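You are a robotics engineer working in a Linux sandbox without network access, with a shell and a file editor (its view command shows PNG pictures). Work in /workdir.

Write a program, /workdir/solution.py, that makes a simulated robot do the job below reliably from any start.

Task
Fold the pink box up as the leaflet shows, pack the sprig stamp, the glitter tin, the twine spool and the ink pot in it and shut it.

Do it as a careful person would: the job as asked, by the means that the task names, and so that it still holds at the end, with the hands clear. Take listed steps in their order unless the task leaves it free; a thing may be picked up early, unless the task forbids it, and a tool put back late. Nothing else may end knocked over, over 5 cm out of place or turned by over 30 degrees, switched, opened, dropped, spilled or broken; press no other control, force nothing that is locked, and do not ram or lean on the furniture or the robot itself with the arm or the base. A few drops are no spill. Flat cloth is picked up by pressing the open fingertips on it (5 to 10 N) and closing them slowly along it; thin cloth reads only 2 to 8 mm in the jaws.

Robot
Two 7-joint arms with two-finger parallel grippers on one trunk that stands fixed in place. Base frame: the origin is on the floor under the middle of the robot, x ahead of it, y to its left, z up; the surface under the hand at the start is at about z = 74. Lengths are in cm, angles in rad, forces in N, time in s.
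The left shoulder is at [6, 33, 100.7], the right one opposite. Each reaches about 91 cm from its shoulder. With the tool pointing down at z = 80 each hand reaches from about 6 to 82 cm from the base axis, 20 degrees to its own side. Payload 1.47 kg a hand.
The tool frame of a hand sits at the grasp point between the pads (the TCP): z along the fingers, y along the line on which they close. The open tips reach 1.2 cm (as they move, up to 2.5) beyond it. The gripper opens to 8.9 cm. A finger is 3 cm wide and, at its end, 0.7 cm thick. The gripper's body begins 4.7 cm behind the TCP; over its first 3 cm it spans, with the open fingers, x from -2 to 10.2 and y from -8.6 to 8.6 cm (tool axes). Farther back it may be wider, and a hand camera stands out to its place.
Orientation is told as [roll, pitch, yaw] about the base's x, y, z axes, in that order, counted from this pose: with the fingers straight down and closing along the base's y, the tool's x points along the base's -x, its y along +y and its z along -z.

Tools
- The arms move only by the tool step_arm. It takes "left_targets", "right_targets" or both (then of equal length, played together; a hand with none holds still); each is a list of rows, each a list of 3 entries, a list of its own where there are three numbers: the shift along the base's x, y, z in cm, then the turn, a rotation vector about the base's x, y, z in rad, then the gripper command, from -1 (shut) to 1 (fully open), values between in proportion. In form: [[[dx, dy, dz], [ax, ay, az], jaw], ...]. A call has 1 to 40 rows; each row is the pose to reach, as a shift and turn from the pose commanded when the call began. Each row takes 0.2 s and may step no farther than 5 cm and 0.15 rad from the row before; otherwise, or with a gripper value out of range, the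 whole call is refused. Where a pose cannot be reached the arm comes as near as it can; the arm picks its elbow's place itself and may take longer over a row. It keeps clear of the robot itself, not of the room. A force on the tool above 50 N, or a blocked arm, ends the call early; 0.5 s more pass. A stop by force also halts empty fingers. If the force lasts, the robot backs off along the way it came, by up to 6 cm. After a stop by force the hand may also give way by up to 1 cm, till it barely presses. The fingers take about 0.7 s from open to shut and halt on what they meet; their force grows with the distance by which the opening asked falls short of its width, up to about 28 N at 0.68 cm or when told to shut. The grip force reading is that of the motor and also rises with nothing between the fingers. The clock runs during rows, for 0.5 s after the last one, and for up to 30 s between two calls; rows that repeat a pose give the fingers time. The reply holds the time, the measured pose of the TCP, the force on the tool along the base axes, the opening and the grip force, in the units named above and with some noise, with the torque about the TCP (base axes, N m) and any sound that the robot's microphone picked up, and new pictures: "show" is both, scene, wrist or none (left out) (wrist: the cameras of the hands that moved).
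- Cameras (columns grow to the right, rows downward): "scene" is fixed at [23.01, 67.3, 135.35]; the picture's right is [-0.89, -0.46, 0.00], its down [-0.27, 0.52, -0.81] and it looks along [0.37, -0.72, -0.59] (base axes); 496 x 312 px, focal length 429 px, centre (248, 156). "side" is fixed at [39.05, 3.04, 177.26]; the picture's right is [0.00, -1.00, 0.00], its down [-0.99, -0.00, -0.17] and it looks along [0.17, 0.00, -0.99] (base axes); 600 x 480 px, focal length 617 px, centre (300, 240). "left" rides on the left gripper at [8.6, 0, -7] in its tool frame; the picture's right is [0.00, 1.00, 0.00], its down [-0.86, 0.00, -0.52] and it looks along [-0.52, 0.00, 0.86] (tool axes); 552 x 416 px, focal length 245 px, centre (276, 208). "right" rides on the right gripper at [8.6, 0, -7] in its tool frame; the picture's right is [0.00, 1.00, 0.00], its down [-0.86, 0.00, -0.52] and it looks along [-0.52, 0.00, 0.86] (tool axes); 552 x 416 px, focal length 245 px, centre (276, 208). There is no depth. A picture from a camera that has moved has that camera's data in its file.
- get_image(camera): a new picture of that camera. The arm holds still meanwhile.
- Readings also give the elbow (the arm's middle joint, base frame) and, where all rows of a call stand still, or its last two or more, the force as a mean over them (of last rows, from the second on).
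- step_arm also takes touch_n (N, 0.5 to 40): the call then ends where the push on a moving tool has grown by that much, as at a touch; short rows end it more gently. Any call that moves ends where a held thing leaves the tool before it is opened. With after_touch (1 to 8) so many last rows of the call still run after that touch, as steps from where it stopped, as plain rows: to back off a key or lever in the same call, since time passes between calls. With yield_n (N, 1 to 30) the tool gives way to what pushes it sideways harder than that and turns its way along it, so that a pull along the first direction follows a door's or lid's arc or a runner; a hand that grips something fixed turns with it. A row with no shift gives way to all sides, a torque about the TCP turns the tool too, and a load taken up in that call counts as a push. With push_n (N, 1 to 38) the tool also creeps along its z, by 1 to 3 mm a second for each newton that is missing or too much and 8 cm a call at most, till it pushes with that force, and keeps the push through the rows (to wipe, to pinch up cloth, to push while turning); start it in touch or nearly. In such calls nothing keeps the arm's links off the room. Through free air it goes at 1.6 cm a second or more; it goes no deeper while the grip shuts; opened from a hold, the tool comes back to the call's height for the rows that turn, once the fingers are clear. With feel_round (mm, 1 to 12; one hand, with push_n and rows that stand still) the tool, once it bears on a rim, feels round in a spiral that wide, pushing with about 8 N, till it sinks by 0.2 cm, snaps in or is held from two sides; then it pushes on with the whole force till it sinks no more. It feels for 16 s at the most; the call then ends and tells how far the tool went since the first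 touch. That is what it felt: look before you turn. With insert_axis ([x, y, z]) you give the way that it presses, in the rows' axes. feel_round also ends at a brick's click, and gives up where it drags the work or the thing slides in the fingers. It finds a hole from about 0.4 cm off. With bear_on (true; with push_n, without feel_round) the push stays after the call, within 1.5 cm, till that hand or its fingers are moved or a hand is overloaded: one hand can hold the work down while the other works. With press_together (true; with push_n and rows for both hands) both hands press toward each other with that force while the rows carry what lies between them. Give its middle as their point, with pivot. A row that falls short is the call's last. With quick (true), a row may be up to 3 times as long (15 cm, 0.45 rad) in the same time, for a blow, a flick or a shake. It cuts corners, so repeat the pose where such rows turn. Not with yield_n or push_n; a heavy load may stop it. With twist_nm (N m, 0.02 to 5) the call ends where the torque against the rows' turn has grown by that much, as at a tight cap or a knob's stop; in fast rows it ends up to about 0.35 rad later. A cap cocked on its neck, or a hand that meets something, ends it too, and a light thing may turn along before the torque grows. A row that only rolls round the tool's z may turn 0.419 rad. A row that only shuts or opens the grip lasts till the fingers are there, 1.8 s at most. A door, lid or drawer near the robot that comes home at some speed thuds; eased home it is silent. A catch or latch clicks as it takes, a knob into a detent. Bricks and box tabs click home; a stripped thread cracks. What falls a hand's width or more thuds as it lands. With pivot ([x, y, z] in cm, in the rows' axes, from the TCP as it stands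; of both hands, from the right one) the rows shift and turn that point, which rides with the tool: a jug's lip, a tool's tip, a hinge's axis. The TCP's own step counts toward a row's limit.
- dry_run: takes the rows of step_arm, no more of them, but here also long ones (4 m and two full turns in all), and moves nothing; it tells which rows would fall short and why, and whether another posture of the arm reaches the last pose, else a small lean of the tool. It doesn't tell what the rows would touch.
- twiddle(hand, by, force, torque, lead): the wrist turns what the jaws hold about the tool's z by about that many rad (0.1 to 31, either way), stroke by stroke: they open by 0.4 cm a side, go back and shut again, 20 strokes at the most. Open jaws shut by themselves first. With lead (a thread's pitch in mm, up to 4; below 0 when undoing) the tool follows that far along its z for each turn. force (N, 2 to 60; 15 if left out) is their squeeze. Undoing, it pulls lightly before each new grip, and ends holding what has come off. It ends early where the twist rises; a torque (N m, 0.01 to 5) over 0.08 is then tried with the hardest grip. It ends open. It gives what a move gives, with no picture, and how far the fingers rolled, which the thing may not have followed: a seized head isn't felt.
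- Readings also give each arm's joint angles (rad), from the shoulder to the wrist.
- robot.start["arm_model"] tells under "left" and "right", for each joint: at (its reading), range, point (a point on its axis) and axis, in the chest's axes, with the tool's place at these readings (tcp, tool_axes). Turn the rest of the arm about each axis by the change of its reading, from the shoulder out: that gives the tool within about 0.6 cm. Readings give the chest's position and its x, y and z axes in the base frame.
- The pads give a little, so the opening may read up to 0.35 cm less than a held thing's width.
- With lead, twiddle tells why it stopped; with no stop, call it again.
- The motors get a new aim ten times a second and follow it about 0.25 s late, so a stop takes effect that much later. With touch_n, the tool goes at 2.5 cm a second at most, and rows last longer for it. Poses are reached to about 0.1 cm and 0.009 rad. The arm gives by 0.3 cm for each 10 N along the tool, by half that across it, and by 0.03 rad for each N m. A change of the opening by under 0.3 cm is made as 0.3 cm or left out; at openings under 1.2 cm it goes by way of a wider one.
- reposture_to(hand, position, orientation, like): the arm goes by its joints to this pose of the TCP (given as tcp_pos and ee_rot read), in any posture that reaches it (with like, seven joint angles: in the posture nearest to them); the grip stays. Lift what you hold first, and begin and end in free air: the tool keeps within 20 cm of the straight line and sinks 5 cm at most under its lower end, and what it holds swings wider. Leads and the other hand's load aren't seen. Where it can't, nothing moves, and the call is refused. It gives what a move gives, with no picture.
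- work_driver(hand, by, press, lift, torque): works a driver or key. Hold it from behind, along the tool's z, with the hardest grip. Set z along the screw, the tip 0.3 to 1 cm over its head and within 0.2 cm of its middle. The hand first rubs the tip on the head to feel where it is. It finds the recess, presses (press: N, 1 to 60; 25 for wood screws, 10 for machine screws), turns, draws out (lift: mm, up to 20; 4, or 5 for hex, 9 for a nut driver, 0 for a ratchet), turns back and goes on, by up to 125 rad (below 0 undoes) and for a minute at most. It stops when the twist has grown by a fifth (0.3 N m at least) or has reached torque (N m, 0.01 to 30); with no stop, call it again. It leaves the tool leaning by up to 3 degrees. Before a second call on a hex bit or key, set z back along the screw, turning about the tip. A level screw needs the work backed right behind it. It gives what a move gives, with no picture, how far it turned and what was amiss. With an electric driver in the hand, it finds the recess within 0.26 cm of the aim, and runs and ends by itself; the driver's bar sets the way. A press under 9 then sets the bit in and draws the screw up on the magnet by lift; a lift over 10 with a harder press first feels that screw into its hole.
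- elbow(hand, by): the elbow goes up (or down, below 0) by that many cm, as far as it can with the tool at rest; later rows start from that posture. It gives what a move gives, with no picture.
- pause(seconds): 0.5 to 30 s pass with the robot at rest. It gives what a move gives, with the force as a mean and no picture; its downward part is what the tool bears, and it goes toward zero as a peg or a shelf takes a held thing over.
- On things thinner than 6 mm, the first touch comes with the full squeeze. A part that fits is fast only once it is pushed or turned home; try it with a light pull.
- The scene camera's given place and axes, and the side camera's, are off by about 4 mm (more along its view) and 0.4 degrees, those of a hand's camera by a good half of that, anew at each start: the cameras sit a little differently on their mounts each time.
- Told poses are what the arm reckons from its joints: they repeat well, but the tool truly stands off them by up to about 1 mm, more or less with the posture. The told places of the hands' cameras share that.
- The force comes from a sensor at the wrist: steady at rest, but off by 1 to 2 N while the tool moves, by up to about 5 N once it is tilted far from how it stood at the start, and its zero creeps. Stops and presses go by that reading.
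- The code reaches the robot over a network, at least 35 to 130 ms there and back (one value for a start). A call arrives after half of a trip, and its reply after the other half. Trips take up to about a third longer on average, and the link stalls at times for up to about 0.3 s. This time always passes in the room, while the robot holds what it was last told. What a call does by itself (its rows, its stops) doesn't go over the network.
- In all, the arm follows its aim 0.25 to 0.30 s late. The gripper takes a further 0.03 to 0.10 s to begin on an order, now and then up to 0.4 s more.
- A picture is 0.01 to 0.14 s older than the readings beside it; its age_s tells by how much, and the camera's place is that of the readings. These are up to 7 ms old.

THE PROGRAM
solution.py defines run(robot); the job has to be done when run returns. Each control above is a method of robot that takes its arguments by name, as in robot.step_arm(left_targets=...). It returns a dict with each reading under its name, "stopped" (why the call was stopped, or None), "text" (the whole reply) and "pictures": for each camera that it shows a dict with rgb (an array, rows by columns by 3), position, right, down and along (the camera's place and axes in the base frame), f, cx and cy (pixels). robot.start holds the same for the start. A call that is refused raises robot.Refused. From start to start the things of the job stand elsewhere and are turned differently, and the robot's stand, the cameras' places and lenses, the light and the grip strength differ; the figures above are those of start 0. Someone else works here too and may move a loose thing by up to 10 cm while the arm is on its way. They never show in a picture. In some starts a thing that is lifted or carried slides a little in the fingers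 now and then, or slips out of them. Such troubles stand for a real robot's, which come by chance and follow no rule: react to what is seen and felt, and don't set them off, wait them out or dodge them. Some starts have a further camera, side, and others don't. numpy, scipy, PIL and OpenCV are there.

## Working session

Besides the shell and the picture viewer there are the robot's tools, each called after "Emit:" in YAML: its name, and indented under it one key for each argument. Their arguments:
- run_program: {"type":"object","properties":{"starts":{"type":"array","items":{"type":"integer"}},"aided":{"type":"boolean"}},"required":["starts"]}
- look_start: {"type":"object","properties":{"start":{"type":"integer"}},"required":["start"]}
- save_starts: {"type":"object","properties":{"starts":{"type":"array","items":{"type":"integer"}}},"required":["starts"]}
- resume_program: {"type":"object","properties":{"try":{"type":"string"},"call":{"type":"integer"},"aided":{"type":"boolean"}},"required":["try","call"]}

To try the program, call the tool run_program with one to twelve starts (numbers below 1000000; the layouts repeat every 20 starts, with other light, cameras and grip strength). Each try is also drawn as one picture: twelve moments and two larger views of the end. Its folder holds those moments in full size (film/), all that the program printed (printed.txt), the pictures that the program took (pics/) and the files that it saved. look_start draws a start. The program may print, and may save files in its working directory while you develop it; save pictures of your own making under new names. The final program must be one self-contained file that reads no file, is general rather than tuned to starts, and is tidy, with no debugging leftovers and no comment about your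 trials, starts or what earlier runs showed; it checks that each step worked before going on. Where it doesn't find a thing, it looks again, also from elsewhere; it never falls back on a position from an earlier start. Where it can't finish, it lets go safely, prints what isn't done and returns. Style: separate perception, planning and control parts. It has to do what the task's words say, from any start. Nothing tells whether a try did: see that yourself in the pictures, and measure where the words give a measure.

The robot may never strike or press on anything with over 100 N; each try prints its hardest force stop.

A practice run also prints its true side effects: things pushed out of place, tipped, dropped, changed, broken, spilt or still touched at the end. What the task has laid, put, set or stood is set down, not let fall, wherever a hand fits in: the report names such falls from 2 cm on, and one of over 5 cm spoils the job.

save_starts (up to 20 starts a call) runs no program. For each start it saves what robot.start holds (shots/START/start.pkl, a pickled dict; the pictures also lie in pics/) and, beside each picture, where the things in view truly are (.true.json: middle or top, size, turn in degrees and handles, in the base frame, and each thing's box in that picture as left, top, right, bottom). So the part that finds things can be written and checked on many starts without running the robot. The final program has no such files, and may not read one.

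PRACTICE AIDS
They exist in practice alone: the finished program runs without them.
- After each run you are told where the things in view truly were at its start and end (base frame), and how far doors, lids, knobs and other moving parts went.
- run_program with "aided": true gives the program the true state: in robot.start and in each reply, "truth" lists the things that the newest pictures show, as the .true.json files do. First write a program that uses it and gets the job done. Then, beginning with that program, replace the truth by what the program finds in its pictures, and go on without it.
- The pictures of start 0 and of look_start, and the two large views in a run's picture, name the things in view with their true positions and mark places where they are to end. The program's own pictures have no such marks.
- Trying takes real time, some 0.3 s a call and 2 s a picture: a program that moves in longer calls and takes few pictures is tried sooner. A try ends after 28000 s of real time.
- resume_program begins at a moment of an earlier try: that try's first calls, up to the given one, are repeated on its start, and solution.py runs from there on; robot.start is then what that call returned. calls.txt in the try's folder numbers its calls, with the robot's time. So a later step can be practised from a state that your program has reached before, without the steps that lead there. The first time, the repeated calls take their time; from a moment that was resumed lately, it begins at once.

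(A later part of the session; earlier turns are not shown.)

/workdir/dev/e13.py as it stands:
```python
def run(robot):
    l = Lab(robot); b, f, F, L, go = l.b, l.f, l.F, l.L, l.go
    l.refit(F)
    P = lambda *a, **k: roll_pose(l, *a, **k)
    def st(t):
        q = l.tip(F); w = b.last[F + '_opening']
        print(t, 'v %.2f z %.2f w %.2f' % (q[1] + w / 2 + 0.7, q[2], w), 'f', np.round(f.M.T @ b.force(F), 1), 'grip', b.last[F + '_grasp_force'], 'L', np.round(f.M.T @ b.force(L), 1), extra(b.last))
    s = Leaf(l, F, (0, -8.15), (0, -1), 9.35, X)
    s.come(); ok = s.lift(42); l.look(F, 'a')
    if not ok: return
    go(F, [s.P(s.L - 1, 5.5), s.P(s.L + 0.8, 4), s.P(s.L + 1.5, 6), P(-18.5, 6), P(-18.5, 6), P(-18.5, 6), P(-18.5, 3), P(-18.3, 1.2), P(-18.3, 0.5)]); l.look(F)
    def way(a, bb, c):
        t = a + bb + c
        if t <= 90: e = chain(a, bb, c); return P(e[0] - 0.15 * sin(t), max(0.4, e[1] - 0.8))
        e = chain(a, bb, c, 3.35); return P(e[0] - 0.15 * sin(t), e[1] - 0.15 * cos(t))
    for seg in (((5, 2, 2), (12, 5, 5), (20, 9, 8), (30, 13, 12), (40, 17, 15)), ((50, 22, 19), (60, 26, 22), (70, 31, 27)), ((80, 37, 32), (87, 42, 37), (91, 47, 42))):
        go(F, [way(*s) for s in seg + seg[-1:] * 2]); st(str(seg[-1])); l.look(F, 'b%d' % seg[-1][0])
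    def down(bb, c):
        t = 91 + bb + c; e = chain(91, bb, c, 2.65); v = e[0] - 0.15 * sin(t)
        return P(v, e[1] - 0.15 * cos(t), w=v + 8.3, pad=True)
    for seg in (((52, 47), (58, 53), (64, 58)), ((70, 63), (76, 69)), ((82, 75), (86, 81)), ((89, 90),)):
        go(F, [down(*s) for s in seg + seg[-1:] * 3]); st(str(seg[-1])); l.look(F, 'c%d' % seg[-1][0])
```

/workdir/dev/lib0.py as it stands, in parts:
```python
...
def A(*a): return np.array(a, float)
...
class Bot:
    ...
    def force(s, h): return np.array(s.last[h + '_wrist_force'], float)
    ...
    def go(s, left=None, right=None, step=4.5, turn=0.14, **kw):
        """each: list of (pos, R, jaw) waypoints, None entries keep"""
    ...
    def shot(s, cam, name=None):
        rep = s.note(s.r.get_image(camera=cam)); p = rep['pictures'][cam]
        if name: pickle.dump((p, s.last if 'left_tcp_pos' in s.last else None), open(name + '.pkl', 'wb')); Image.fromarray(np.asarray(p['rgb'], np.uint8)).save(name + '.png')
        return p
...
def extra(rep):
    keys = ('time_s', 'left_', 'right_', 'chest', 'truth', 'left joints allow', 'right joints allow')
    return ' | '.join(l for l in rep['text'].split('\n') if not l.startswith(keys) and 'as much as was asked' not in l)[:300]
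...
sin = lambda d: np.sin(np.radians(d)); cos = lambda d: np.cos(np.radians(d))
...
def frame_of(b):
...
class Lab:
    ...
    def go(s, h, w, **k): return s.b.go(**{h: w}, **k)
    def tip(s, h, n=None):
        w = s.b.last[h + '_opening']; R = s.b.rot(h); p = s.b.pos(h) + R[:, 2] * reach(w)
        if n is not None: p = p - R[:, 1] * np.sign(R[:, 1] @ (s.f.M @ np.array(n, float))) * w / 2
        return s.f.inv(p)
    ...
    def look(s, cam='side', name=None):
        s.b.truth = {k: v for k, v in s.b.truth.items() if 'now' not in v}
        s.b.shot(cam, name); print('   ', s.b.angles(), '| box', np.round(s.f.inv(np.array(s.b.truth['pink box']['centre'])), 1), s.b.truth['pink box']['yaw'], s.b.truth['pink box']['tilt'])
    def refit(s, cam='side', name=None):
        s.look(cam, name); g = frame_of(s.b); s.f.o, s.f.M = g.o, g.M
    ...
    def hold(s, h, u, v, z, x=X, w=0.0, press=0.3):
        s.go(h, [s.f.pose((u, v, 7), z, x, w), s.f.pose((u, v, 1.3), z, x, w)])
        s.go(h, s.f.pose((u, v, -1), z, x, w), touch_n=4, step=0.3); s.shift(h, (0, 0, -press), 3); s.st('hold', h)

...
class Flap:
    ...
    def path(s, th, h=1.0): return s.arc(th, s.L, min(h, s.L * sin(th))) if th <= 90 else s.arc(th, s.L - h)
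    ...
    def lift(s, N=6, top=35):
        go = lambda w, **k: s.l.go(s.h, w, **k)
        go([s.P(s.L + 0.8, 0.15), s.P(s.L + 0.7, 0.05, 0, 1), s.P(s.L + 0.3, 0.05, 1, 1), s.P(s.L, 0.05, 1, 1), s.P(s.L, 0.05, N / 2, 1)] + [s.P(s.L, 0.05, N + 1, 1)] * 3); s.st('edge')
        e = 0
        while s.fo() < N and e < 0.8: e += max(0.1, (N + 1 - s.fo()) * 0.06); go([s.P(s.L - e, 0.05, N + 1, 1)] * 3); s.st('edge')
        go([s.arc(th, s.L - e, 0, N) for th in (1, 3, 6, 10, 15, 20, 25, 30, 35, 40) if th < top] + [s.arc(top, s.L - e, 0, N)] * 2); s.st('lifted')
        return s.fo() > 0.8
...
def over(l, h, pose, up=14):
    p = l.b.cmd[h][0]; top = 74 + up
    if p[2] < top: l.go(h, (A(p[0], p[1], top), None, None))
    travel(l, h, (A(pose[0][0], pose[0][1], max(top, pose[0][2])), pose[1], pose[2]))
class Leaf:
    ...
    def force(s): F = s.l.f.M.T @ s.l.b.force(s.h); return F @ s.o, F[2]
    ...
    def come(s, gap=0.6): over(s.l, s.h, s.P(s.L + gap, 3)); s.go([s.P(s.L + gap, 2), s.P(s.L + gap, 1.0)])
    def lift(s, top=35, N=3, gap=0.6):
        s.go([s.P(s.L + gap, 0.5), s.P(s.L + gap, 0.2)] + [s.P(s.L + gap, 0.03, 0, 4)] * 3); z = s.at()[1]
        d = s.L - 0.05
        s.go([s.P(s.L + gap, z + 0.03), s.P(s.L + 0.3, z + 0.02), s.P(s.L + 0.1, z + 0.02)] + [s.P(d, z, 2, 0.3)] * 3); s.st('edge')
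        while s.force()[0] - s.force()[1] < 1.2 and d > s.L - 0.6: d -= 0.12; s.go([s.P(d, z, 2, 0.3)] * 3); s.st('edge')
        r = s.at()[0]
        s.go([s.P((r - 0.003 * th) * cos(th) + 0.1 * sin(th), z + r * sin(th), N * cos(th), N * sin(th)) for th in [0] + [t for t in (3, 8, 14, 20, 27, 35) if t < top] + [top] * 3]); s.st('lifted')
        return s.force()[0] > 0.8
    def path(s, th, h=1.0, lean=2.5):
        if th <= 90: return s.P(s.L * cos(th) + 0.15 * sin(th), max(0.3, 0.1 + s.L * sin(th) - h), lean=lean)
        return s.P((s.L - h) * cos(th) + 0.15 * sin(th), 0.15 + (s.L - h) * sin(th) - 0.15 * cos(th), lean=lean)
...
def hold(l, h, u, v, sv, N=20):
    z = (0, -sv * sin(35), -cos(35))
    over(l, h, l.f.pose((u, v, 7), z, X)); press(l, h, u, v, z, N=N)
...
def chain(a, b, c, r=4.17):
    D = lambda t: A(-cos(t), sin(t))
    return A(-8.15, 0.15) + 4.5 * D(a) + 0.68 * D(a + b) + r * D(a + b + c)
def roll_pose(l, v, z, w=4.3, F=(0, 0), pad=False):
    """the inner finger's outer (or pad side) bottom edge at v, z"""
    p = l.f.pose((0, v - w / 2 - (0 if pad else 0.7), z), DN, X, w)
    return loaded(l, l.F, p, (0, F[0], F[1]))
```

Emit:
resume_program:
  try: "022_start1"
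  call: 93
  aided: true

```text
start 1: the program ran to its end; ended at 229 s after 8 calls; force stops 0; side effects: kit box right back ear is still touched; kit box left back ear is still touched; picture: runs/024_start1/film.png
truly, at the start (base frame, cm): pink box middle [50.2, 6.5, 74.1], turned 174.0 degrees; sprig stamp middle [46.7, -33.4, 75.1], turned 28.0 degrees; pink box inside top [50.2, 6.4, 74.3], turned 174.0 degrees; glitter tin middle [70.8, 35.1, 75.0], turned -50.0 degrees; twine spool middle [65.7, -11.8, 75.0], turned -30.0 degrees; ink pot middle [83.6, 27.0, 75.0], turned -155.0 degrees; pink box left lid wing middle [57.9, -15.0, 74.1], turned to 0.0 degrees (shut 90.0, open 0.0); pink box lid flap middle [47.1, -23.1, 74.1], turned to 0.0 degrees (shut 90.0, open 0.0); pink box lid middle [48.1, -13.7, 74.1], turned to 0.0 degrees (shut 90.0, open 0.0); pink box right front ear middle [40.5, 18.3, 74.1], turned to -0.0 degrees (shut 90.0, open 0.0); pink box inner wall middle [51.9, 22.0, 74.1], turned to 0.0 degrees (shut 90.0, open 0.0); pink box left back ear middle [60.0, -4.9, 74.1], turned to 0.0 degrees (shut 90.0, open 0.0); pink box wall top middle [51.6, 19.5, 74.1], turned to -0.0 degrees (shut 90.0, open 0.0); pink box front wall middle [51.3, 16.9, 74.1], turned to -0.0 degrees (shut 90.0, open 0.0); pink box back wall middle [49.1, -3.8, 74.1], turned to -0.0 degrees (shut 90.0, open 0.0); pink box right lid wing middle [38.2, -12.9, 74.1], turned to 0.0 degrees (shut 90.0, open 0.0)
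truly, at the end (base frame, cm): pink box middle [50.1, 6.1, 74.1], turned 174.0 degrees; sprig stamp middle [46.7, -33.4, 75.1], turned 28.0 degrees; pink box inside top [50.1, 5.9, 74.3], turned 174.0 degrees; glitter tin middle [70.8, 35.1, 75.0], turned -50.0 degrees; twine spool middle [65.7, -11.8, 75.0], turned -30.0 degrees; ink pot middle [83.6, 27.0, 75.0], turned -155.0 degrees; pink box back wall middle [49.1, -4.3, 74.1], turned to 0.0 degrees (shut 90.0, open 0.0); pink box right back ear middle [43.4, -1.1, 76.3], turned to 91.3 degrees (shut 90.0, open 0.0); pink box left back ear middle [55.4, -2.3, 76.3], turned to 89.9 degrees (shut 90.0, open 0.0); pink box front wall middle [51.1, 16.4, 74.2], turned to -0.0 degrees (shut 90.0, open 0.0); pink box wall top middle [51.4, 19.0, 74.2], turned to 0.7 degrees (shut 90.0, open 0.0); pink box right front ear middle [45.2, 14.3, 76.3], turned to 92.4 degrees (shut 90.0, open 0.0); pink box left front ear middle [56.6, 13.3, 76.3], turned to 90.7 degrees (shut 90.0, open 0.0); pink box inner wall middle [51.6, 21.6, 74.2], turned to 0.9 degrees (shut 90.0, open 0.0); pink box right side middle [41.6, 6.9, 76.4], turned to 92.1 degrees (shut 90.0, open 0.0); pink box left side middle [58.7, 5.2, 76.4], turned to 92.0 degrees (shut 90.0, open 0.0)
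truly, parts that move: pink box left lid wing turns from 90 (shut) to 0 (open) degrees: 0 at the start, 0 to 0 on the way, 0 at the end; pink box lid flap turns from 90 (shut) to 0 (open) degrees: 0 at the start, 0 to 0 on the way, 0 at the end; pink box lid turns from 90 (shut) to 0 (open) degrees: 0 at the start, 0 to 0 on the way, -0 at the end; pink box right front ear turns from 90 (shut) to 0 (open) degrees: -0 at the start, -0 to 92.4 on the way, 92.4 at the end; pink box inner wall turns from 90 (shut) to 0 (open) degrees: 0 at the start, 0 to 0.9 on the way, 0.9 at the end; pink box left back ear turns from 90 (shut) to 0 (open) degrees: 0 at the start, 0 to 90.1 on the way, 89.9 at the end; pink box wall top turns from 90 (shut) to 0 (open) degrees: -0 at the start, -0 to 0.7 on the way, 0.7 at the end; pink box front wall turns from 90 (shut) to 0 (open) degrees: -0 at the start, -0 to -0 on the way, -0 at the end
    Rback_ear=91 Lback_ear=90 Rside=92 Lside=92 Rfront_ear=92 | box [-0.  -0.   0.1] 174.0 0
edge d 9.45 z 0.09 fo 3.8 fz 0.1 other [-3.8  0.2 24.4] 
lifted d 6.88 z 6.33 fo 0.6 fz 0.0 other [-3.6  0.1 24.3] 
    Rback_ear=91 Lback_ear=90 wall_top=1 Rfront_ear=92 Lfront_ear=91 inner_wall=1 Rside=92 Lside=92 | box [ 0.1 -0.   0.1] 174.0 0
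```

```bash
cd /workdir; cat > dev/e14.py <<'E'
def run(robot):
    l = Lab(robot); b, f, F, L, go = l.b, l.f, l.F, l.L, l.go
    l.refit(F)
    for lean, w, off in ((2.5, 8.89, 0), (0, 0.0, 0.7)):
        s = Leaf(l, F, (0, -8.15), (0, -1), 9.6, X, w)
        P = lambda d, z, fo=0, fz=0: s.P(d + off, z, fo, fz, lean)
        at = lambda: (s.at()[0] - off, s.at()[1])
        go(F, [P(10.6, 3)] * 4 + [P(10.6, z) for z in (2, 1, 0.5, 0.2)] + [P(10.6, 0, 0, 4)] * 3); z = at()[1]
        go(F, [P(10.2, z + 0.05)] * 3); f0 = A(*s.force()); out = []
        for d in (9.8, 9.7, 9.6, 9.5, 9.4, 9.3, 9.2):
            go(F, [P(d, z + 0.03)] * 3); out.append('%.2f %.2f: %.1f %.1f' % (at()[0], at()[1] - z, *(s.force() - f0)))
        print('lean', lean, 'table', round(z, 2), ' | '.join(out))
        for ot in (0.1, 0.2, 0.3, 0.45):
            go(F, [P(10.3, z + 0.4), P(10.3, z + 0.03)] + [P(9.9, z + 0.03)] * 2); d = 9.8
            while True:
                go(F, [P(d, z + 0.02)] * 3); n = (s.force() - f0)[0]
                if n > 1.0 or d < 9.2: break
                d -= 0.1
            e = d + n * 0.095; r = e - ot
            go(F, [P(r, z + 0.02)] * 3); print('  ot', ot, 'edge %.2f' % e, np.round(s.force() - f0, 1), end=' ')
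            go(F, [P(r * cos(th), z + 0.02 + r * sin(th)) for th in (1, 2.5, 5, 8, 8, 8)]); print(np.round(s.force() - f0, 1), end=' ')
            b.truth = {k: v for k, v in b.truth.items() if 'now' not in v}; b.shot(F); print([b.truth.get('pink box ' + n, {}).get('now') for n in ('front wall', 'wall top', 'inner wall')])
            go(F, [P(r * cos(th), z + 0.02 + r * sin(th)) for th in (5, 3)] + [P(10.3, z + 0.5)])
        go(F, P(10.6, 3))
E
cat dev/lib0.py dev/e14.py > solution.py
```

```text
(no output)
```

Emit:
resume_program:
  try: "022_start1"
  call: 93
  aided: true

```text
start 1: the program ran to its end; ended at 363 s after 110 calls; force stops 0; side effects: kit box left back ear is still touched; kit box right back ear is still touched; picture: runs/025_start1/film.png
truly, at the start (base frame, cm): pink box middle [50.2, 6.5, 74.1], turned 174.0 degrees; sprig stamp middle [46.7, -33.4, 75.1], turned 28.0 degrees; pink box inside top [50.2, 6.4, 74.3], turned 174.0 degrees; glitter tin middle [70.8, 35.1, 75.0], turned -50.0 degrees; twine spool middle [65.7, -11.8, 75.0], turned -30.0 degrees; ink pot middle [83.6, 27.0, 75.0], turned -155.0 degrees; pink box left lid wing middle [57.9, -15.0, 74.1], turned to 0.0 degrees (shut 90.0, open 0.0); pink box lid flap middle [47.1, -23.1, 74.1], turned to 0.0 degrees (shut 90.0, open 0.0); pink box lid middle [48.1, -13.7, 74.1], turned to 0.0 degrees (shut 90.0, open 0.0); pink box right front ear middle [40.5, 18.3, 74.1], turned to -0.0 degrees (shut 90.0, open 0.0); pink box inner wall middle [51.9, 22.0, 74.1], turned to 0.0 degrees (shut 90.0, open 0.0); pink box left back ear middle [60.0, -4.9, 74.1], turned to 0.0 degrees (shut 90.0, open 0.0); pink box wall top middle [51.6, 19.5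, 74.1], turned to -0.0 degrees (shut 90.0, open 0.0); pink box front wall middle [51.3, 16.9, 74.1], turned to -0.0 degrees (shut 90.0, open 0.0); pink box back wall middle [49.1, -3.8, 74.1], turned to -0.0 degrees (shut 90.0, open 0.0); pink box right lid wing middle [38.2, -12.9, 74.1], turned to 0.0 degrees (shut 90.0, open 0.0)
truly, at the end (base frame, cm): pink box middle [50.5, 6.0, 74.1], turned 175.0 degrees; sprig stamp middle [46.7, -33.4, 75.1], turned 28.0 degrees; pink box inside top [50.5, 5.8, 74.3], turned 175.0 degrees; glitter tin middle [70.8, 35.1, 75.0], turned -50.0 degrees; twine spool middle [65.7, -11.8, 75.0], turned -30.0 degrees; ink pot middle [83.6, 27.0, 75.0], turned -155.0 degrees; pink box back wall middle [49.6, -4.4, 74.1], turned to 0.0 degrees (shut 90.0, open 0.0); pink box right back ear middle [43.8, -1.2, 76.3], turned to 91.3 degrees (shut 90.0, open 0.0); pink box inner wall middle [51.9, 21.5, 74.3], turned to 1.1 degrees (shut 90.0, open 0.0); pink box left back ear middle [55.8, -2.4, 76.3], turned to 89.1 degrees (shut 90.0, open 0.0); pink box wall top middle [51.7, 19.0, 74.2], turned to 1.0 degrees (shut 90.0, open 0.0); pink box front wall middle [51.4, 16.4, 74.2], turned to 0.7 degrees (shut 90.0, open 0.0); pink box right side middle [42.0, 6.7, 76.4], turned to 92.1 degrees (shut 90.0, open 0.0); pink box left side middle [59.0, 5.2, 76.4], turned to 92.0 degrees (shut 90.0, open 0.0); pink box lid middle [48.7, -14.3, 74.2], turned to -0.0 degrees (shut 90.0, open 0.0); pink box right front ear middle [45.5, 14.2, 76.3], turned to 92.3 degrees (shut 90.0, open 0.0)
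truly, parts that move: pink box left lid wing turns from 90 (shut) to 0 (open) degrees: 0 at the start, 0 to 0 on the way, 0 at the end; pink box lid flap turns from 90 (shut) to 0 (open) degrees: 0 at the start, 0 to 0 on the way, 0 at the end; pink box lid turns from 90 (shut) to 0 (open) degrees: 0 at the start, 0 to 0 on the way, -0 at the end; pink box right front ear turns from 90 (shut) to 0 (open) degrees: -0 at the start, -0 to 92.4 on the way, 92.3 at the end; pink box inner wall turns from 90 (shut) to 0 (open) degrees: 0 at the start, 0 to 3.2 on the way, 1.1 at the end; pink box left back ear turns from 90 (shut) to 0 (open) degrees: 0 at the start, 0 to 90.1 on the way, 89.1 at the end; pink box wall top turns from 90 (shut) to 0 (open) degrees: -0 at the start, -0 to 3.8 on the way, 1 at the end; pink box front wall turns from 90 (shut) to 0 (open) degrees: -0 at the start, -0 to 6.6 on the way, 0.7 at the end
    Rback_ear=91 Lback_ear=90 Rside=92 Lside=92 Rfront_ear=92 | box [-0.  -0.   0.1] 174.0 0
lean 2.5 table 0.05 9.87 0.11: 0.0 -0.3 | 9.75 0.05: 0.1 -0.1 | 9.65 0.09: 0.2 -0.4 | 9.53 0.09: 0.1 -0.2 | 9.47 0.08: 0.5 0.5 | 9.39 0.18: 1.3 1.4 | 9.35 0.21: 2.1 2.4
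  ot 0.1 edge 9.46 [0.5 2.3] [ 0.3 -0.2] [-0.0, 0.0, -0.0]
  ot 0.2 edge 9.48 [1.8 2.3] [ 0.2 -0.3] [-0.0, 0.0, -0.0]
  ot 0.3 edge 9.56 [2.3 2.8] [ 0.5 -0.2] [-0.0, 0.0, -0.0]
  ot 0.45 edge 9.47 [3.2 4.1] [ 0.5 -0.2] [-0.0, 0.0, -0.0]
lean 0 table 0.03 9.79 0.04: 0.0 -0.1 | 9.72 0.06: 0.0 0.0 | 9.72 0.06: -0.0 0.0 | 9.51 0.01: -0.0 0.0 | 9.44 0.05: 0.4 0.0 | 9.31 0.19: 1.0 3.2 | 9.27 0.19: 2.3 4.5
  ot 0.1 edge 9.42 [1.2 4. ] [-0.2 -0.1] [-0.0, 0.0, -0.0]
  ot 0.2 edge 9.52 [ 2.3 -0.3] [ 1.8 -0.4] [5.3, 2.8, 2.3]
  ot 0.3 edge 9.52 [3.7 0.1] [ 2.4 -0.4] [6.6, 3.5, 2.8]
  ot 0.45 edge 9.44 [6.  0.3] [ 4.3 -0.2] [6.4, 3.8, 3.2]
```

```bash
cd /workdir
cat > dev/e14.py <<'E'
def run(robot):
    l = Lab(robot); b, f, F, L, go = l.b, l.f, l.F, l.L, l.go
    hold(l, L, 0, 6, 1, N=25)
    for name, H, o, Ln, x in (('front', (0, -8.15), (0, -1), 9.5, X), ('side', (-8.65, -3), (-1, 0), 4.57, (0, -1, 0))):
        for lean, w, off in ((-1.0, 0.0, 0.7), (2.2, 8.89, 0)):
            s = Leaf(l, F, H, o, Ln, x, w)
            P = lambda d, z, fo=0, fz=0: s.P(d + off, z, fo, fz, lean)
            over(l, F, P(Ln + 1, 3), 10); out = []
            for ot in (0.15, 0.3, 0.45, 0.6, 0.8):
                b.truth = {k: v for k, v in b.truth.items() if 'now' not in v}; b.shot('side'); g = frame_of(b); f.o, f.M = g.o, g.M
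                go(F, [P(Ln + 0.6, z) for z in (1.5, 0.8, 0.4, 0.2)] + [P(Ln + 0.6, 0, 0, 4)] * 3); z = s.at()[1]; r = Ln - ot
                go(F, [P(d, z, 0, 2.5) for d in (Ln + 0.3, Ln + 0.05, (Ln + r) / 2, r, r, r)]); a = s.at(); n = s.force()
                T = 8 if name == 'front' else 15
                go(F, [P(r * cos(th), z + r * sin(th)) for th in (T * 0.1, T * 0.3, T * 0.6, T, T, T)]); m = s.force()
                out.append('%.2f: d%+.2f z%+.2f (%.1f %.1f) %.1f %s' % (ot, a[0] - off - Ln, a[1] - z, *n, m[0], 'OK' if m[0] > 0.9 else '--'))
                go(F, [P(r * cos(th), z + r * sin(th)) for th in (T * 0.6, T * 0.3)] + [P(Ln + 0.8, z + 0.5), P(Ln + 0.8, 1.5), P(Ln - 1, 1.5), P(Ln - 1, 0.7), P(Ln - 1, 0.3), P(Ln - 1, 0.15), P(Ln - 1, 0.15), P(Ln - 1, 1.5)])
            print(name, lean, ' | '.join(out))
E
cat dev/lib0.py dev/e14.py > solution.py
```

```text
(no output)
```

Emit:
run_program:
  starts: [1]
  aided: true

```text
start 1: the program ran to its end; ended at 201 s after 110 calls; force stops 0; side effects: kit box is still touched; picture: runs/026_start1/film.png
truly, at the start (base frame, cm): pink box middle [50.2, 6.5, 74.1], turned 174.0 degrees; sprig stamp middle [46.7, -33.4, 75.1], turned 28.0 degrees; pink box inside top [50.2, 6.4, 74.3], turned 174.0 degrees; glitter tin middle [70.8, 35.1, 75.0], turned -50.0 degrees; twine spool middle [65.7, -11.8, 75.0], turned -30.0 degrees; ink pot middle [83.6, 27.0, 75.0], turned -155.0 degrees; pink box left lid wing middle [57.9, -15.0, 74.1], turned to 0.0 degrees (shut 90.0, open 0.0); pink box lid flap middle [47.1, -23.1, 74.1], turned to 0.0 degrees (shut 90.0, open 0.0); pink box lid middle [48.1, -13.7, 74.1], turned to 0.0 degrees (shut 90.0, open 0.0); pink box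 right front ear middle [40.5, 18.3, 74.1], turned to -0.0 degrees (shut 90.0, open 0.0); pink box inner wall middle [51.9, 22.0, 74.1], turned to 0.0 degrees (shut 90.0, open 0.0); pink box left back ear middle [60.0, -4.9, 74.1], turned to 0.0 degrees (shut 90.0, open 0.0); pink box wall top middle [51.6, 19.5, 74.1], turned to -0.0 degrees (shut 90.0, open 0.0); pink box front wall middle [51.3, 16.9, 74.1], turned to -0.0 degrees (shut 90.0, open 0.0); pink box back wall middle [49.1, -3.8, 74.1], turned to -0.0 degrees (shut 90.0, open 0.0); pink box right lid wing middle [38.2, -12.9, 74.1], turned to 0.0 degrees (shut 90.0, open 0.0)
truly, at the end (base frame, cm): pink box middle [50.9, 6.3, 74.1], turned 172.0 degrees; sprig stamp middle [46.7, -33.4, 75.1], turned 28.0 degrees; pink box inside top [50.9, 6.1, 74.3], turned 172.0 degrees; glitter tin middle [70.8, 35.1, 75.0], turned -50.0 degrees; twine spool middle [65.7, -11.8, 75.0], turned -30.0 degrees; ink pot middle [83.6, 27.0, 75.0], turned -155.0 degrees; pink box back wall middle [49.4, -4.0, 74.2], turned to 0.0 degrees (shut 90.0, open 0.0); pink box right side middle [40.1, 7.9, 74.1], turned to 0.0 degrees (shut 90.0, open 0.0); pink box right front ear middle [41.7, 18.4, 74.2], turned to 0.0 degrees (shut 90.0, open 0.0); pink box front wall middle [52.4, 16.6, 74.2], turned to 0.0 degrees (shut 90.0, open 0.0); pink box right back ear middle [38.6, -2.4, 74.2], turned to 0.1 degrees (shut 90.0, open 0.0); pink box left back ear middle [60.2, -5.6, 74.2], turned to 0.0 degrees (shut 90.0, open 0.0); pink box lid middle [47.9, -13.8, 74.2], turned to -0.0 degrees (shut 90.0, open 0.0); pink box wall top middle [52.8, 19.2, 74.2], turned to -0.0 degrees (shut 90.0, open 0.0); pink box left side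 middle [61.7, 4.7, 74.2], turned to 0.0 degrees (shut 90.0, open 0.0); pink box inner wall middle [53.2, 21.7, 74.2], turned to 0.0 degrees (shut 90.0, open 0.0)
truly, parts that move: pink box left lid wing turns from 90 (shut) to 0 (open) degrees: 0 at the start, 0 to 0 on the way, -0 at the end; pink box lid flap turns from 90 (shut) to 0 (open) degrees: 0 at the start, 0 to 0 on the way, 0 at the end; pink box lid turns from 90 (shut) to 0 (open) degrees: 0 at the start, 0 to 0 on the way, -0 at the end; pink box right front ear turns from 90 (shut) to 0 (open) degrees: -0 at the start, -0 to -0 on the way, 0 at the end; pink box inner wall turns from 90 (shut) to 0 (open) degrees: 0 at the start, 0 to 4.1 on the way, 0 at the end; pink box left back ear turns from 90 (shut) to 0 (open) degrees: 0 at the start, 0 to 0 on the way, 0 at the end; pink box wall top turns from 90 (shut) to 0 (open) degrees: -0 at the start, -0.1 to 4.4 on the way, -0 at the end; pink box front wall turns from 90 (shut) to 0 (open) degrees: -0 at the start, -0 to 5.1 on the way, 0 at the end
hold tip [-0.05  6.03  0.41] f [-0.2 -1.3 21.6] other [-0.1  0.2  0. ] 
front -1.0 0.15: d-0.08 z+0.02 (2.7 3.2) 2.1 OK | 0.30: d-0.12 z+0.02 (3.9 3.6) 3.6 OK | 0.45: d-0.10 z+0.02 (6.2 4.2) 5.1 OK | 0.60: d-0.13 z+0.01 (7.0 4.3) 6.5 OK | 0.80: d-0.14 z+0.00 (9.6 6.6) 9.1 OK
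front 2.2 0.15: d-0.06 z-0.01 (1.7 2.9) 3.3 OK | 0.30: d-0.02 z+0.01 (4.8 5.4) 4.2 OK | 0.45: d-0.03 z+0.01 (6.8 3.9) 5.9 OK | 0.60: d-0.07 z-0.01 (8.1 4.3) 7.4 OK | 0.80: d-0.05 z+0.02 (11.7 5.7) 10.4 OK
side -1.0 0.15: d-0.04 z-0.01 (2.4 4.1) -0.1 -- | 0.30: d-0.14 z+0.01 (3.1 4.8) -0.4 -- | 0.45: d-0.17 z+0.00 (6.5 6.8) -0.5 -- | 0.60: d-0.19 z+0.03 (8.5 8.1) -0.1 -- | 0.80: d-0.24 z+0.03 (13.3 12.9) 6.1 OK
side 2.2 0.15: d-0.04 z+0.01 (2.3 4.1) -0.3 -- | 0.30: d-0.12 z-0.03 (3.0 4.2) -0.3 -- | 0.45: d-0.10 z-0.00 (5.3 5.5) -0.4 -- | 0.60: d-0.12 z+0.04 (8.4 6.9) 5.8 OK | 0.80: d-0.15 z+0.03 (11.5 8.9) 6.8 OK
```

```bash
cd /workdir
python3 - <<'E'
s = open('dev/lib0.py').read()
a = s.index("    def lift(s, top=35, N=3, gap=0.6):"); b = s.index("    def path(s, th, h=1.0, lean=2.5):")
s = s[:a] + """    def lift(s, top=35, ot=0.4, gap=0.6, curl=0.0):
        s.go([s.P(s.L + gap, 0.5), s.P(s.L + gap, 0.2)] + [s.P(s.L + gap, 0.03, 0, 4)] * 3); z = s.at()[1]; r = s.L - ot
        s.go([s.P(d, z, 0, 2.5) for d in (s.L + 0.3, s.L + 0.05, (s.L + r) / 2, r, r, r)]); s.st('edge')
        k = lambda th: r + (ot - 0.2) * min(1, th / 35) - curl * (th / 40) ** 2
        s.go([s.P(k(th) * cos(th) + 0.1 * sin(th), z + k(th) * sin(th)) for th in [t for t in (1, 3, 8, 14, 20, 27, 35) if t < top] + [top] * 3]); s.st('lifted')
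        return s.force()[0] > 0.8
""" + s[b:]
open('dev/lib0.py', 'w').write(s)
s = open('dev/e13.py').read()
s = s.replace("(0, -1), 9.35, X)", "(0, -1), 9.5, X)").replace("s.lift(42)", "s.lift(42, 0.35, curl=0.2)")
open('dev/e13.py', 'w').write(s)
E
cat dev/lib0.py dev/e13.py > solution.py
```

```text
(no output)
```

Emit:
resume_program:
  try: "022_start1"
  call: 93
  aided: true

```text
start 1: the program ran to its end; ended at 229 s after 8 calls; force stops 0; side effects: kit box right back ear is still touched; kit box left back ear is still touched; picture: runs/027_start1/film.png
truly, at the start (base frame, cm): pink box middle [50.2, 6.5, 74.1], turned 174.0 degrees; sprig stamp middle [46.7, -33.4, 75.1], turned 28.0 degrees; pink box inside top [50.2, 6.4, 74.3], turned 174.0 degrees; glitter tin middle [70.8, 35.1, 75.0], turned -50.0 degrees; twine spool middle [65.7, -11.8, 75.0], turned -30.0 degrees; ink pot middle [83.6, 27.0, 75.0], turned -155.0 degrees; pink box left lid wing middle [57.9, -15.0, 74.1], turned to 0.0 degrees (shut 90.0, open 0.0); pink box lid flap middle [47.1, -23.1, 74.1], turned to 0.0 degrees (shut 90.0, open 0.0); pink box lid middle [48.1, -13.7, 74.1], turned to 0.0 degrees (shut 90.0, open 0.0); pink box right front ear middle [40.5, 18.3, 74.1], turned to -0.0 degrees (shut 90.0, open 0.0); pink box inner wall middle [51.9, 22.0, 74.1], turned to 0.0 degrees (shut 90.0, open 0.0); pink box left back ear middle [60.0, -4.9, 74.1], turned to 0.0 degrees (shut 90.0, open 0.0); pink box wall top middle [51.6, 19.5, 74.1], turned to -0.0 degrees (shut 90.0, open 0.0); pink box front wall middle [51.3, 16.9, 74.1], turned to -0.0 degrees (shut 90.0, open 0.0); pink box back wall middle [49.1, -3.8, 74.1], turned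 to -0.0 degrees (shut 90.0, open 0.0); pink box right lid wing middle [38.2, -12.9, 74.1], turned to 0.0 degrees (shut 90.0, open 0.0)
truly, at the end (base frame, cm): pink box middle [50.1, 6.1, 74.1], turned 174.0 degrees; sprig stamp middle [46.7, -33.4, 75.1], turned 28.0 degrees; pink box inside top [50.1, 5.9, 74.3], turned 174.0 degrees; glitter tin middle [70.8, 35.1, 75.0], turned -50.0 degrees; twine spool middle [65.7, -11.8, 75.0], turned -30.0 degrees; ink pot middle [83.6, 27.0, 75.0], turned -155.0 degrees; pink box back wall middle [49.1, -4.3, 74.1], turned to 0.0 degrees (shut 90.0, open 0.0); pink box right back ear middle [43.4, -1.1, 76.3], turned to 91.3 degrees (shut 90.0, open 0.0); pink box left back ear middle [55.4, -2.3, 76.3], turned to 90.0 degrees (shut 90.0, open 0.0); pink box front wall middle [51.1, 16.4, 74.2], turned to -0.0 degrees (shut 90.0, open 0.0); pink box wall top middle [51.4, 19.0, 74.2], turned to 0.7 degrees (shut 90.0, open 0.0); pink box right front ear middle [45.2, 14.3, 76.3], turned to 92.4 degrees (shut 90.0, open 0.0); pink box left front ear middle [56.6, 13.3, 76.3], turned to 90.7 degrees (shut 90.0, open 0.0); pink box inner wall middle [51.6, 21.5, 74.2], turned to 0.9 degrees (shut 90.0, open 0.0); pink box right side middle [41.6, 6.9, 76.4], turned to 92.1 degrees (shut 90.0, open 0.0); pink box left side middle [58.7, 5.2, 76.4], turned to 92.0 degrees (shut 90.0, open 0.0)
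truly, parts that move: pink box left lid wing turns from 90 (shut) to 0 (open) degrees: 0 at the start, 0 to 0 on the way, 0 at the end; pink box lid flap turns from 90 (shut) to 0 (open) degrees: 0 at the start, 0 to 0 on the way, 0 at the end; pink box lid turns from 90 (shut) to 0 (open) degrees: 0 at the start, 0 to 0 on the way, -0 at the end; pink box right front ear turns from 90 (shut) to 0 (open) degrees: -0 at the start, -0 to 92.4 on the way, 92.4 at the end; pink box inner wall turns from 90 (shut) to 0 (open) degrees: 0 at the start, 0 to 0.9 on the way, 0.9 at the end; pink box left back ear turns from 90 (shut) to 0 (open) degrees: 0 at the start, 0 to 90.1 on the way, 90 at the end; pink box wall top turns from 90 (shut) to 0 (open) degrees: -0 at the start, -0 to 0.7 on the way, 0.7 at the end; pink box front wall turns from 90 (shut) to 0 (open) degrees: -0 at the start, -0 to -0 on the way, -0 at the end
    Rback_ear=91 Lback_ear=90 Rside=92 Lside=92 Rfront_ear=92 | box [-0.  -0.   0.1] 174.0 0
edge d 9.45 z 0.04 fo 4.3 fz 2.6 other [-3.8  0.2 24.3] 
lifted d 6.84 z 6.14 fo 0.4 fz 0.2 other [-4.   0.3 24.4] 
    Rback_ear=91 Lback_ear=90 wall_top=1 Rfront_ear=92 Lfront_ear=91 inner_wall=1 Rside=92 Lside=92 | box [ 0.1 -0.   0.1] 174.0 0
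```

```bash
cd /workdir
cat > dev/e13.py <<'E'
def run(robot):
    l = Lab(robot); b, f, F, L, go = l.b, l.f, l.F, l.L, l.go
    l.refit(F)
    P = lambda *a, **k: roll_pose(l, *a, **k)
    def st(t):
        q = l.tip(F); w = b.last[F + '_opening']
        print(t, 'v %.2f z %.2f w %.2f' % (q[1] + w / 2 + 0.7, q[2], w), 'f', np.round(f.M.T @ b.force(F), 1), 'grip', b.last[F + '_grasp_force'], 'L', np.round(f.M.T @ b.force(L), 1), extra(b.last))
    go(F, [P(-18.3, z) for z in (2, 1, 0.5, 0.2)] + [P(-18.3, 0, F=(0, 4))] * 3); z = l.tip(F)[2]
    go(F, [P(v, z, F=(0, 2.5)) for v in (-17.95, -17.7, -17.45, -17.25, -17.25, -17.25)]); st('edge')
    def way(a, bb, c):
        t = a + bb + c
        if t <= 90: e = chain(a, bb, c, 4.3); return P(e[0] + 0.4 * min(1, (90 - t) / 30) - 0.15 * sin(t), z + e[1] - 0.15 - np.clip((t - 40) / 40, 0, 1) * 0.65)
        e = chain(a, bb, c, 3.5); return P(e[0] - 0.15 * sin(t), e[1] - 0.15 * cos(t))
    mode = lambda a: (a, 0.7 * a, 0.62 * a)
    for seg in ([mode(a) for a in (0.5, 1.5, 3, 6, 10, 14)], [mode(a) for a in (18, 22, 26, 30, 35, 40)], [(50, 31, 27), (60, 34, 30), (70, 37, 32)], [(80, 41, 35), (87, 44, 39), (91, 47, 42)]):
        go(F, [way(*s) for s in seg + seg[-1:] * 2]); st(str(np.round(seg[-1]))); l.look(F, 'b%d' % seg[-1][0])
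    def down(bb, c):
        t = 91 + bb + c; e = chain(91, bb, c, 2.8); v = e[0] - 0.15 * sin(t)
        return P(v, e[1] - 0.15 * cos(t), w=v + 8.3, pad=True)
    for seg in (((52, 47), (58, 53), (64, 58)), ((70, 63), (76, 69)), ((82, 75), (86, 81)), ((89, 90),)):
        go(F, [down(*s) for s in seg + seg[-1:] * 3]); st(str(seg[-1])); l.look(F, 'c%d' % seg[-1][0])
E
cat dev/lib0.py dev/e13.py > solution.py
```

```text
(no output)
```

Emit:
resume_program:
  try: "022_start1"
  call: 93
  aided: true

```text
start 1: the program ran to its end; ended at 240 s after 19 calls; force stops 0; side effects: kit box right back ear is still touched; kit box left back ear is still touched; picture: runs/028_start1/film.png
truly, at the start (base frame, cm): pink box middle [50.2, 6.5, 74.1], turned 174.0 degrees; sprig stamp middle [46.7, -33.4, 75.1], turned 28.0 degrees; pink box inside top [50.2, 6.4, 74.3], turned 174.0 degrees; glitter tin middle [70.8, 35.1, 75.0], turned -50.0 degrees; twine spool middle [65.7, -11.8, 75.0], turned -30.0 degrees; ink pot middle [83.6, 27.0, 75.0], turned -155.0 degrees; pink box left lid wing middle [57.9, -15.0, 74.1], turned to 0.0 degrees (shut 90.0, open 0.0); pink box lid flap middle [47.1, -23.1, 74.1], turned to 0.0 degrees (shut 90.0, open 0.0); pink box lid middle [48.1, -13.7, 74.1], turned to 0.0 degrees (shut 90.0, open 0.0); pink box right front ear middle [40.5, 18.3, 74.1], turned to -0.0 degrees (shut 90.0, open 0.0); pink box inner wall middle [51.9, 22.0, 74.1], turned to 0.0 degrees (shut 90.0, open 0.0); pink box left back ear middle [60.0, -4.9, 74.1], turned to 0.0 degrees (shut 90.0, open 0.0); pink box wall top middle [51.6, 19.5, 74.1], turned to -0.0 degrees (shut 90.0, open 0.0); pink box front wall middle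 [51.3, 16.9, 74.1], turned to -0.0 degrees (shut 90.0, open 0.0); pink box back wall middle [49.1, -3.8, 74.1], turned to -0.0 degrees (shut 90.0, open 0.0); pink box right lid wing middle [38.2, -12.9, 74.1], turned to 0.0 degrees (shut 90.0, open 0.0)
truly, at the end (base frame, cm): pink box middle [50.2, 6.1, 74.1], turned 175.0 degrees; sprig stamp middle [46.7, -33.4, 75.1], turned 28.0 degrees; pink box inside top [50.2, 5.9, 74.3], turned 175.0 degrees; glitter tin middle [70.8, 35.1, 75.0], turned -50.0 degrees; twine spool middle [65.7, -11.8, 75.0], turned -30.0 degrees; ink pot middle [83.6, 27.0, 75.0], turned -155.0 degrees; pink box front wall middle [51.2, 16.5, 74.2], turned to -0.0 degrees (shut 90.0, open 0.0); pink box back wall middle [49.2, -4.3, 74.1], turned to 0.0 degrees (shut 90.0, open 0.0); pink box right back ear middle [43.4, -1.1, 76.3], turned to 91.2 degrees (shut 90.0, open 0.0); pink box right front ear middle [45.2, 14.3, 76.3], turned to 92.4 degrees (shut 90.0, open 0.0); pink box left front ear middle [56.6, 13.3, 76.3], turned to 90.7 degrees (shut 90.0, open 0.0); pink box wall top middle [51.4, 19.0, 74.2], turned to 1.0 degrees (shut 90.0, open 0.0); pink box left back ear middle [55.4, -2.3, 76.3], turned to 89.7 degrees (shut 90.0, open 0.0); pink box inner wall middle [51.7, 21.6, 74.2], turned to 1.1 degrees (shut 90.0, open 0.0); pink box right side middle [41.7, 6.9, 76.4], turned to 92.1 degrees (shut 90.0, open 0.0); pink box left side middle [58.7, 5.3, 76.4], turned to 92.0 degrees (shut 90.0, open 0.0)
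truly, parts that move: pink box left lid wing turns from 90 (shut) to 0 (open) degrees: 0 at the start, 0 to 0 on the way, 0 at the end; pink box lid flap turns from 90 (shut) to 0 (open) degrees: 0 at the start, 0 to 0 on the way, 0 at the end; pink box lid turns from 90 (shut) to 0 (open) degrees: 0 at the start, 0 to 0 on the way, -0 at the end; pink box right front ear turns from 90 (shut) to 0 (open) degrees: -0 at the start, -0 to 92.4 on the way, 92.4 at the end; pink box inner wall turns from 90 (shut) to 0 (open) degrees: 0 at the start, 0 to 1.1 on the way, 1.1 at the end; pink box left back ear turns from 90 (shut) to 0 (open) degrees: 0 at the start, 0 to 90.1 on the way, 89.7 at the end; pink box wall top turns from 90 (shut) to 0 (open) degrees: -0 at the start, -0 to 1 on the way, 1 at the end; pink box front wall turns from 90 (shut) to 0 (open) degrees: -0 at the start, -0 to -0 on the way, -0 at the end
    Rback_ear=91 Lback_ear=90 Rside=92 Lside=92 Rfront_ear=92 | box [-0.  -0.   0.1] 174.0 0
edge v -17.52 z 0.03 w 4.31 f [ 0.4 -3.1  2.5] grip 0.0 L [-4.   0.2 24.3] 
[14. 10.  9.] v -16.55 z 3.73 w 4.28 f [ 0.5 -0.3  0.1] grip 0.0 L [-4.   0.4 24.5] 
    Rback_ear=91 Lback_ear=90 inner_wall=1 wall_top=1 Rside=92 Lside=92 Lfront_ear=91 | box [ 0.1 -0.   0.1] 174.0 0
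[40. 28. 25.] v -11.95 z 7.23 w 4.28 f [ 0.5 -0.4  0. ] grip 0.0 L [-3.8  0.2 24.4] 
    Rback_ear=91 Lback_ear=90 inner_wall=1 wall_top=1 Rside=92 Rfront_ear=92 Lfront_ear=91 Lside=92 | box [ 0.1 -0.   0.1] 174.0 0
[70 37 32] v -7.05 z 7.49 w 4.28 f [ 0.3 -0.4  0.2] grip 0.1 L [-3.7  0.2 24.1] 
    Rback_ear=91 Lback_ear=90 Rfront_ear=92 Lfront_ear=91 wall_top=1 inner_wall=1 Rside=92 Lside=92 | box [ 0.1 -0.   0.1] 174.0 0
[91 47 42] v -4.10 z 5.30 w 4.28 f [ 0.3 -0.5  0.1] grip 0.2 L [-3.7  0.1 24.1] 
    Rback_ear=91 Lback_ear=90 Rfront_ear=92 Lfront_ear=91 wall_top=1 Rside=92 inner_wall=1 Lside=92 | box [ 0.1 -0.   0.1] 175.0 0
(64, 58) v -4.42 z 3.56 w 3.19 f [ 0.4 -0.5  0.2] grip 0.0 L [-3.4  0.  24. ] 
    Rback_ear=91 Rfront_ear=92 Lfront_ear=91 Lback_ear=90 wall_top=1 inner_wall=1 Rside=92 Lside=92 | box [ 0.1 -0.   0.1] 175.0 0
(76, 69) v -5.08 z 2.60 w 2.60 f [ 0.3 -0.4  0.2] grip 0.0 L [-3.2 -0.1 23.9] 
    Rback_ear=91 Rfront_ear=92 Lfront_ear=91 Lback_ear=90 wall_top=1 inner_wall=1 Rside=92 Lside=92 | box [ 0.2 -0.   0.1] 175.0 0
(86, 81) v -6.12 z 2.07 w 1.60 f [ 0.2 -0.7  0.2] grip 0.1 L [-3.1  0.1 23.8] 
    Rback_ear=91 Rfront_ear=92 Lfront_ear=91 wall_top=1 Lback_ear=90 inner_wall=1 Rside=92 Lside=92 | box [ 0.2 -0.   0.1] 175.0 0
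(89, 90) v -6.56 z 1.91 w 1.08 f [ 0.4 -0.6  0.1] grip 0.1 L [-3.2 -0.1 23.9] 
    Rback_ear=91 Rfront_ear=92 Lfront_ear=91 wall_top=1 Lback_ear=90 inner_wall=1 Rside=92 Lside=92 | box [ 0.2 -0.   0.1] 175.0 0
```

```bash
cd /workdir; cat > dev/e14.py <<'E'
def run(robot):
    l = Lab(robot); b, f, F, L, go = l.b, l.f, l.F, l.L, l.go
    l.refit(F)
    P = lambda *a, **k: roll_pose(l, *a, **k)
    for ot, curl in ((0.4, 0.35), (0.8, 0.8)):
        go(F, [P(-18.3, z) for z in (3, 2, 1, 0.5, 0.2)] + [P(-18.3, 0, F=(0, 4))] * 3); z = l.tip(F)[2]; r = 9.5 - ot
        go(F, [P(-8.15 - d, z, F=(0, 2.5)) for d in (9.8, 9.55, (9.5 + r) / 2, r, r, r)])
        for th in (0, 2, 4, 7, 10, 14, 18, 23, 30):
            k = r - curl * (th / 40) ** 2
            go(F, [P(-8.15 - k * cos(th), z + k * sin(th))] * 3); b.shot(F)
            an = [b.truth['pink box ' + n]['now'] for n in ('front wall', 'wall top', 'inner wall')]; e = chain(*an, 4.3); q = l.tip(F)
            print(th, an, 'pen %.2f up %.2f' % (q[1] + 2.85 - e[0], e[1] - q[2]), np.round(f.M.T @ b.force(F), 1), b.truth['pink box']['tilt'], b.truth['pink box front wall']['pivot'])
            if th > 5 and an[0] < 1.2: break
        go(F, [P(-18.5, 5), P(-18.5, 3)])
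E
cat dev/lib0.py dev/e14.py > solution.py
```

```text
(no output)
```

Emit:
resume_program:
  try: "022_start1"
  call: 93
  aided: true

```text
start 1: the program ran to its end; ended at 245 s after 29 calls; force stops 0; side effects: kit box right back ear is still touched; kit box left back ear is still touched; picture: runs/029_start1/film.png
truly, at the start (base frame, cm): pink box middle [50.2, 6.5, 74.1], turned 174.0 degrees; sprig stamp middle [46.7, -33.4, 75.1], turned 28.0 degrees; pink box inside top [50.2, 6.4, 74.3], turned 174.0 degrees; glitter tin middle [70.8, 35.1, 75.0], turned -50.0 degrees; twine spool middle [65.7, -11.8, 75.0], turned -30.0 degrees; ink pot middle [83.6, 27.0, 75.0], turned -155.0 degrees; pink box left lid wing middle [57.9, -15.0, 74.1], turned to 0.0 degrees (shut 90.0, open 0.0); pink box lid flap middle [47.1, -23.1, 74.1], turned to 0.0 degrees (shut 90.0, open 0.0); pink box lid middle [48.1, -13.7, 74.1], turned to 0.0 degrees (shut 90.0, open 0.0); pink box right front ear middle [40.5, 18.3, 74.1], turned to -0.0 degrees (shut 90.0, open 0.0); pink box inner wall middle [51.9, 22.0, 74.1], turned to 0.0 degrees (shut 90.0, open 0.0); pink box left back ear middle [60.0, -4.9, 74.1], turned to 0.0 degrees (shut 90.0, open 0.0); pink box wall top middle [51.6, 19.5, 74.1], turned to -0.0 degrees (shut 90.0, open 0.0); pink box front wall middle [51.3, 16.9, 74.1], turned to -0.0 degrees (shut 90.0, open 0.0); pink box back wall middle [49.1, -3.8, 74.1], turned to -0.0 degrees (shut 90.0, open 0.0); pink box right lid wing middle [38.2, -12.9, 74.1], turned to 0.0 degrees (shut 90.0, open 0.0)
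truly, at the end (base frame, cm): pink box middle [50.2, 6.0, 74.1], turned 175.0 degrees; sprig stamp middle [46.7, -33.4, 75.1], turned 28.0 degrees; pink box inside top [50.2, 5.8, 74.3], turned 175.0 degrees; glitter tin middle [70.8, 35.1, 75.0], turned -50.0 degrees; twine spool middle [65.7, -11.8, 75.0], turned -30.0 degrees; ink pot middle [83.6, 27.0, 75.0], turned -155.0 degrees; pink box back wall middle [49.2, -4.4, 74.1], turned to 0.0 degrees (shut 90.0, open 0.0); pink box right back ear middle [43.5, -1.1, 76.3], turned to 91.5 degrees (shut 90.0, open 0.0); pink box left back ear middle [55.5, -2.3, 76.3], turned to 90.0 degrees (shut 90.0, open 0.0); pink box inner wall middle [51.7, 21.5, 74.2], turned to 0.7 degrees (shut 90.0, open 0.0); pink box wall top middle [51.5, 19.0, 74.2], turned to 0.5 degrees (shut 90.0, open 0.0); pink box right side middle [41.7, 6.8, 76.4], turned to 92.1 degrees (shut 90.0, open 0.0); pink box left side middle [58.7, 5.2, 76.4], turned to 92.0 degrees (shut 90.0, open 0.0); pink box front wall middle [51.2, 16.4, 74.2], turned to 0.0 degrees (shut 90.0, open 0.0); pink box lid middle [48.3, -14.2, 74.2], turned to -0.0 degrees (shut 90.0, open 0.0); pink box right front ear middle [45.3, 14.2, 76.3], turned to 92.4 degrees (shut 90.0, open 0.0)
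truly, parts that move: pink box left lid wing turns from 90 (shut) to 0 (open) degrees: 0 at the start, 0 to 0 on the way, 0 at the end; pink box lid flap turns from 90 (shut) to 0 (open) degrees: 0 at the start, 0 to 0 on the way, 0 at the end; pink box lid turns from 90 (shut) to 0 (open) degrees: 0 at the start, 0 to 0 on the way, -0 at the end; pink box right front ear turns from 90 (shut) to 0 (open) degrees: -0 at the start, -0 to 92.4 on the way, 92.4 at the end; pink box inner wall turns from 90 (shut) to 0 (open) degrees: 0 at the start, 0 to 3.2 on the way, 0.7 at the end; pink box left back ear turns from 90 (shut) to 0 (open) degrees: 0 at the start, 0 to 90.1 on the way, 90 at the end; pink box wall top turns from 90 (shut) to 0 (open) degrees: -0 at the start, -0 to 3.9 on the way, 0.5 at the end; pink box front wall turns from 90 (shut) to 0 (open) degrees: -0 at the start, -0 to 7.1 on the way, 0 at the end
    Rback_ear=91 Lback_ear=90 Rside=92 Lside=92 Rfront_ear=92 | box [-0.  -0.   0.1] 174.0 0
0 [0.3, 0.0, 0.0] pen 0.28 up 0.17 [ 1.8 -2.4  0.1] 0 [50.9, 14.2, 74.2]
2 [1.7, 0.5, 0.3] pen 0.26 up 0.14 [ 1.1 -2.4  0.1] 0 [50.9, 14.2, 74.2]
4 [2.9, 1.3, 1.0] pen 0.30 up 0.16 [-0.6 -2.4 -0.1] 0 [50.9, 14.2, 74.2]
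7 [5.0, 2.5, 2.0] pen 0.27 up 0.14 [ 1.2 -2.5 -0.2] 0 [50.9, 14.2, 74.2]
10 [-0.0, 0.9, 1.1] pen 0.45 up -1.30 [ 0.3 -0.4  0.3] 0 [50.9, 14.2, 74.2]
0 [0.7, 0.9, 1.1] pen 0.51 up 0.40 [-0.5 -3.3  1.3] 0 [50.9, 14.2, 74.2]
2 [2.6, 1.0, 1.1] pen 0.59 up 0.42 [ 1.2 -2.8  0. ] 0 [50.9, 14.2, 74.2]
4 [3.8, 1.7, 1.3] pen 0.60 up 0.42 [-0.4 -2.9 -0.2] 0 [51.0, 14.2, 74.2]
7 [5.9, 3.1, 2.5] pen 0.65 up 0.43 [ 1.  -2.8  0.1] 0 [51.0, 14.1, 74.2]
10 [7.1, 3.9, 3.2] pen 0.58 up 0.34 [ 0.7 -3.1 -0.3] 0 [51.0, 14.1, 74.2]
14 [0.0, 0.5, 0.7] pen 1.09 up -1.94 [ 0.3 -0.6  0.2] 0 [51.0, 14.1, 74.2]
```

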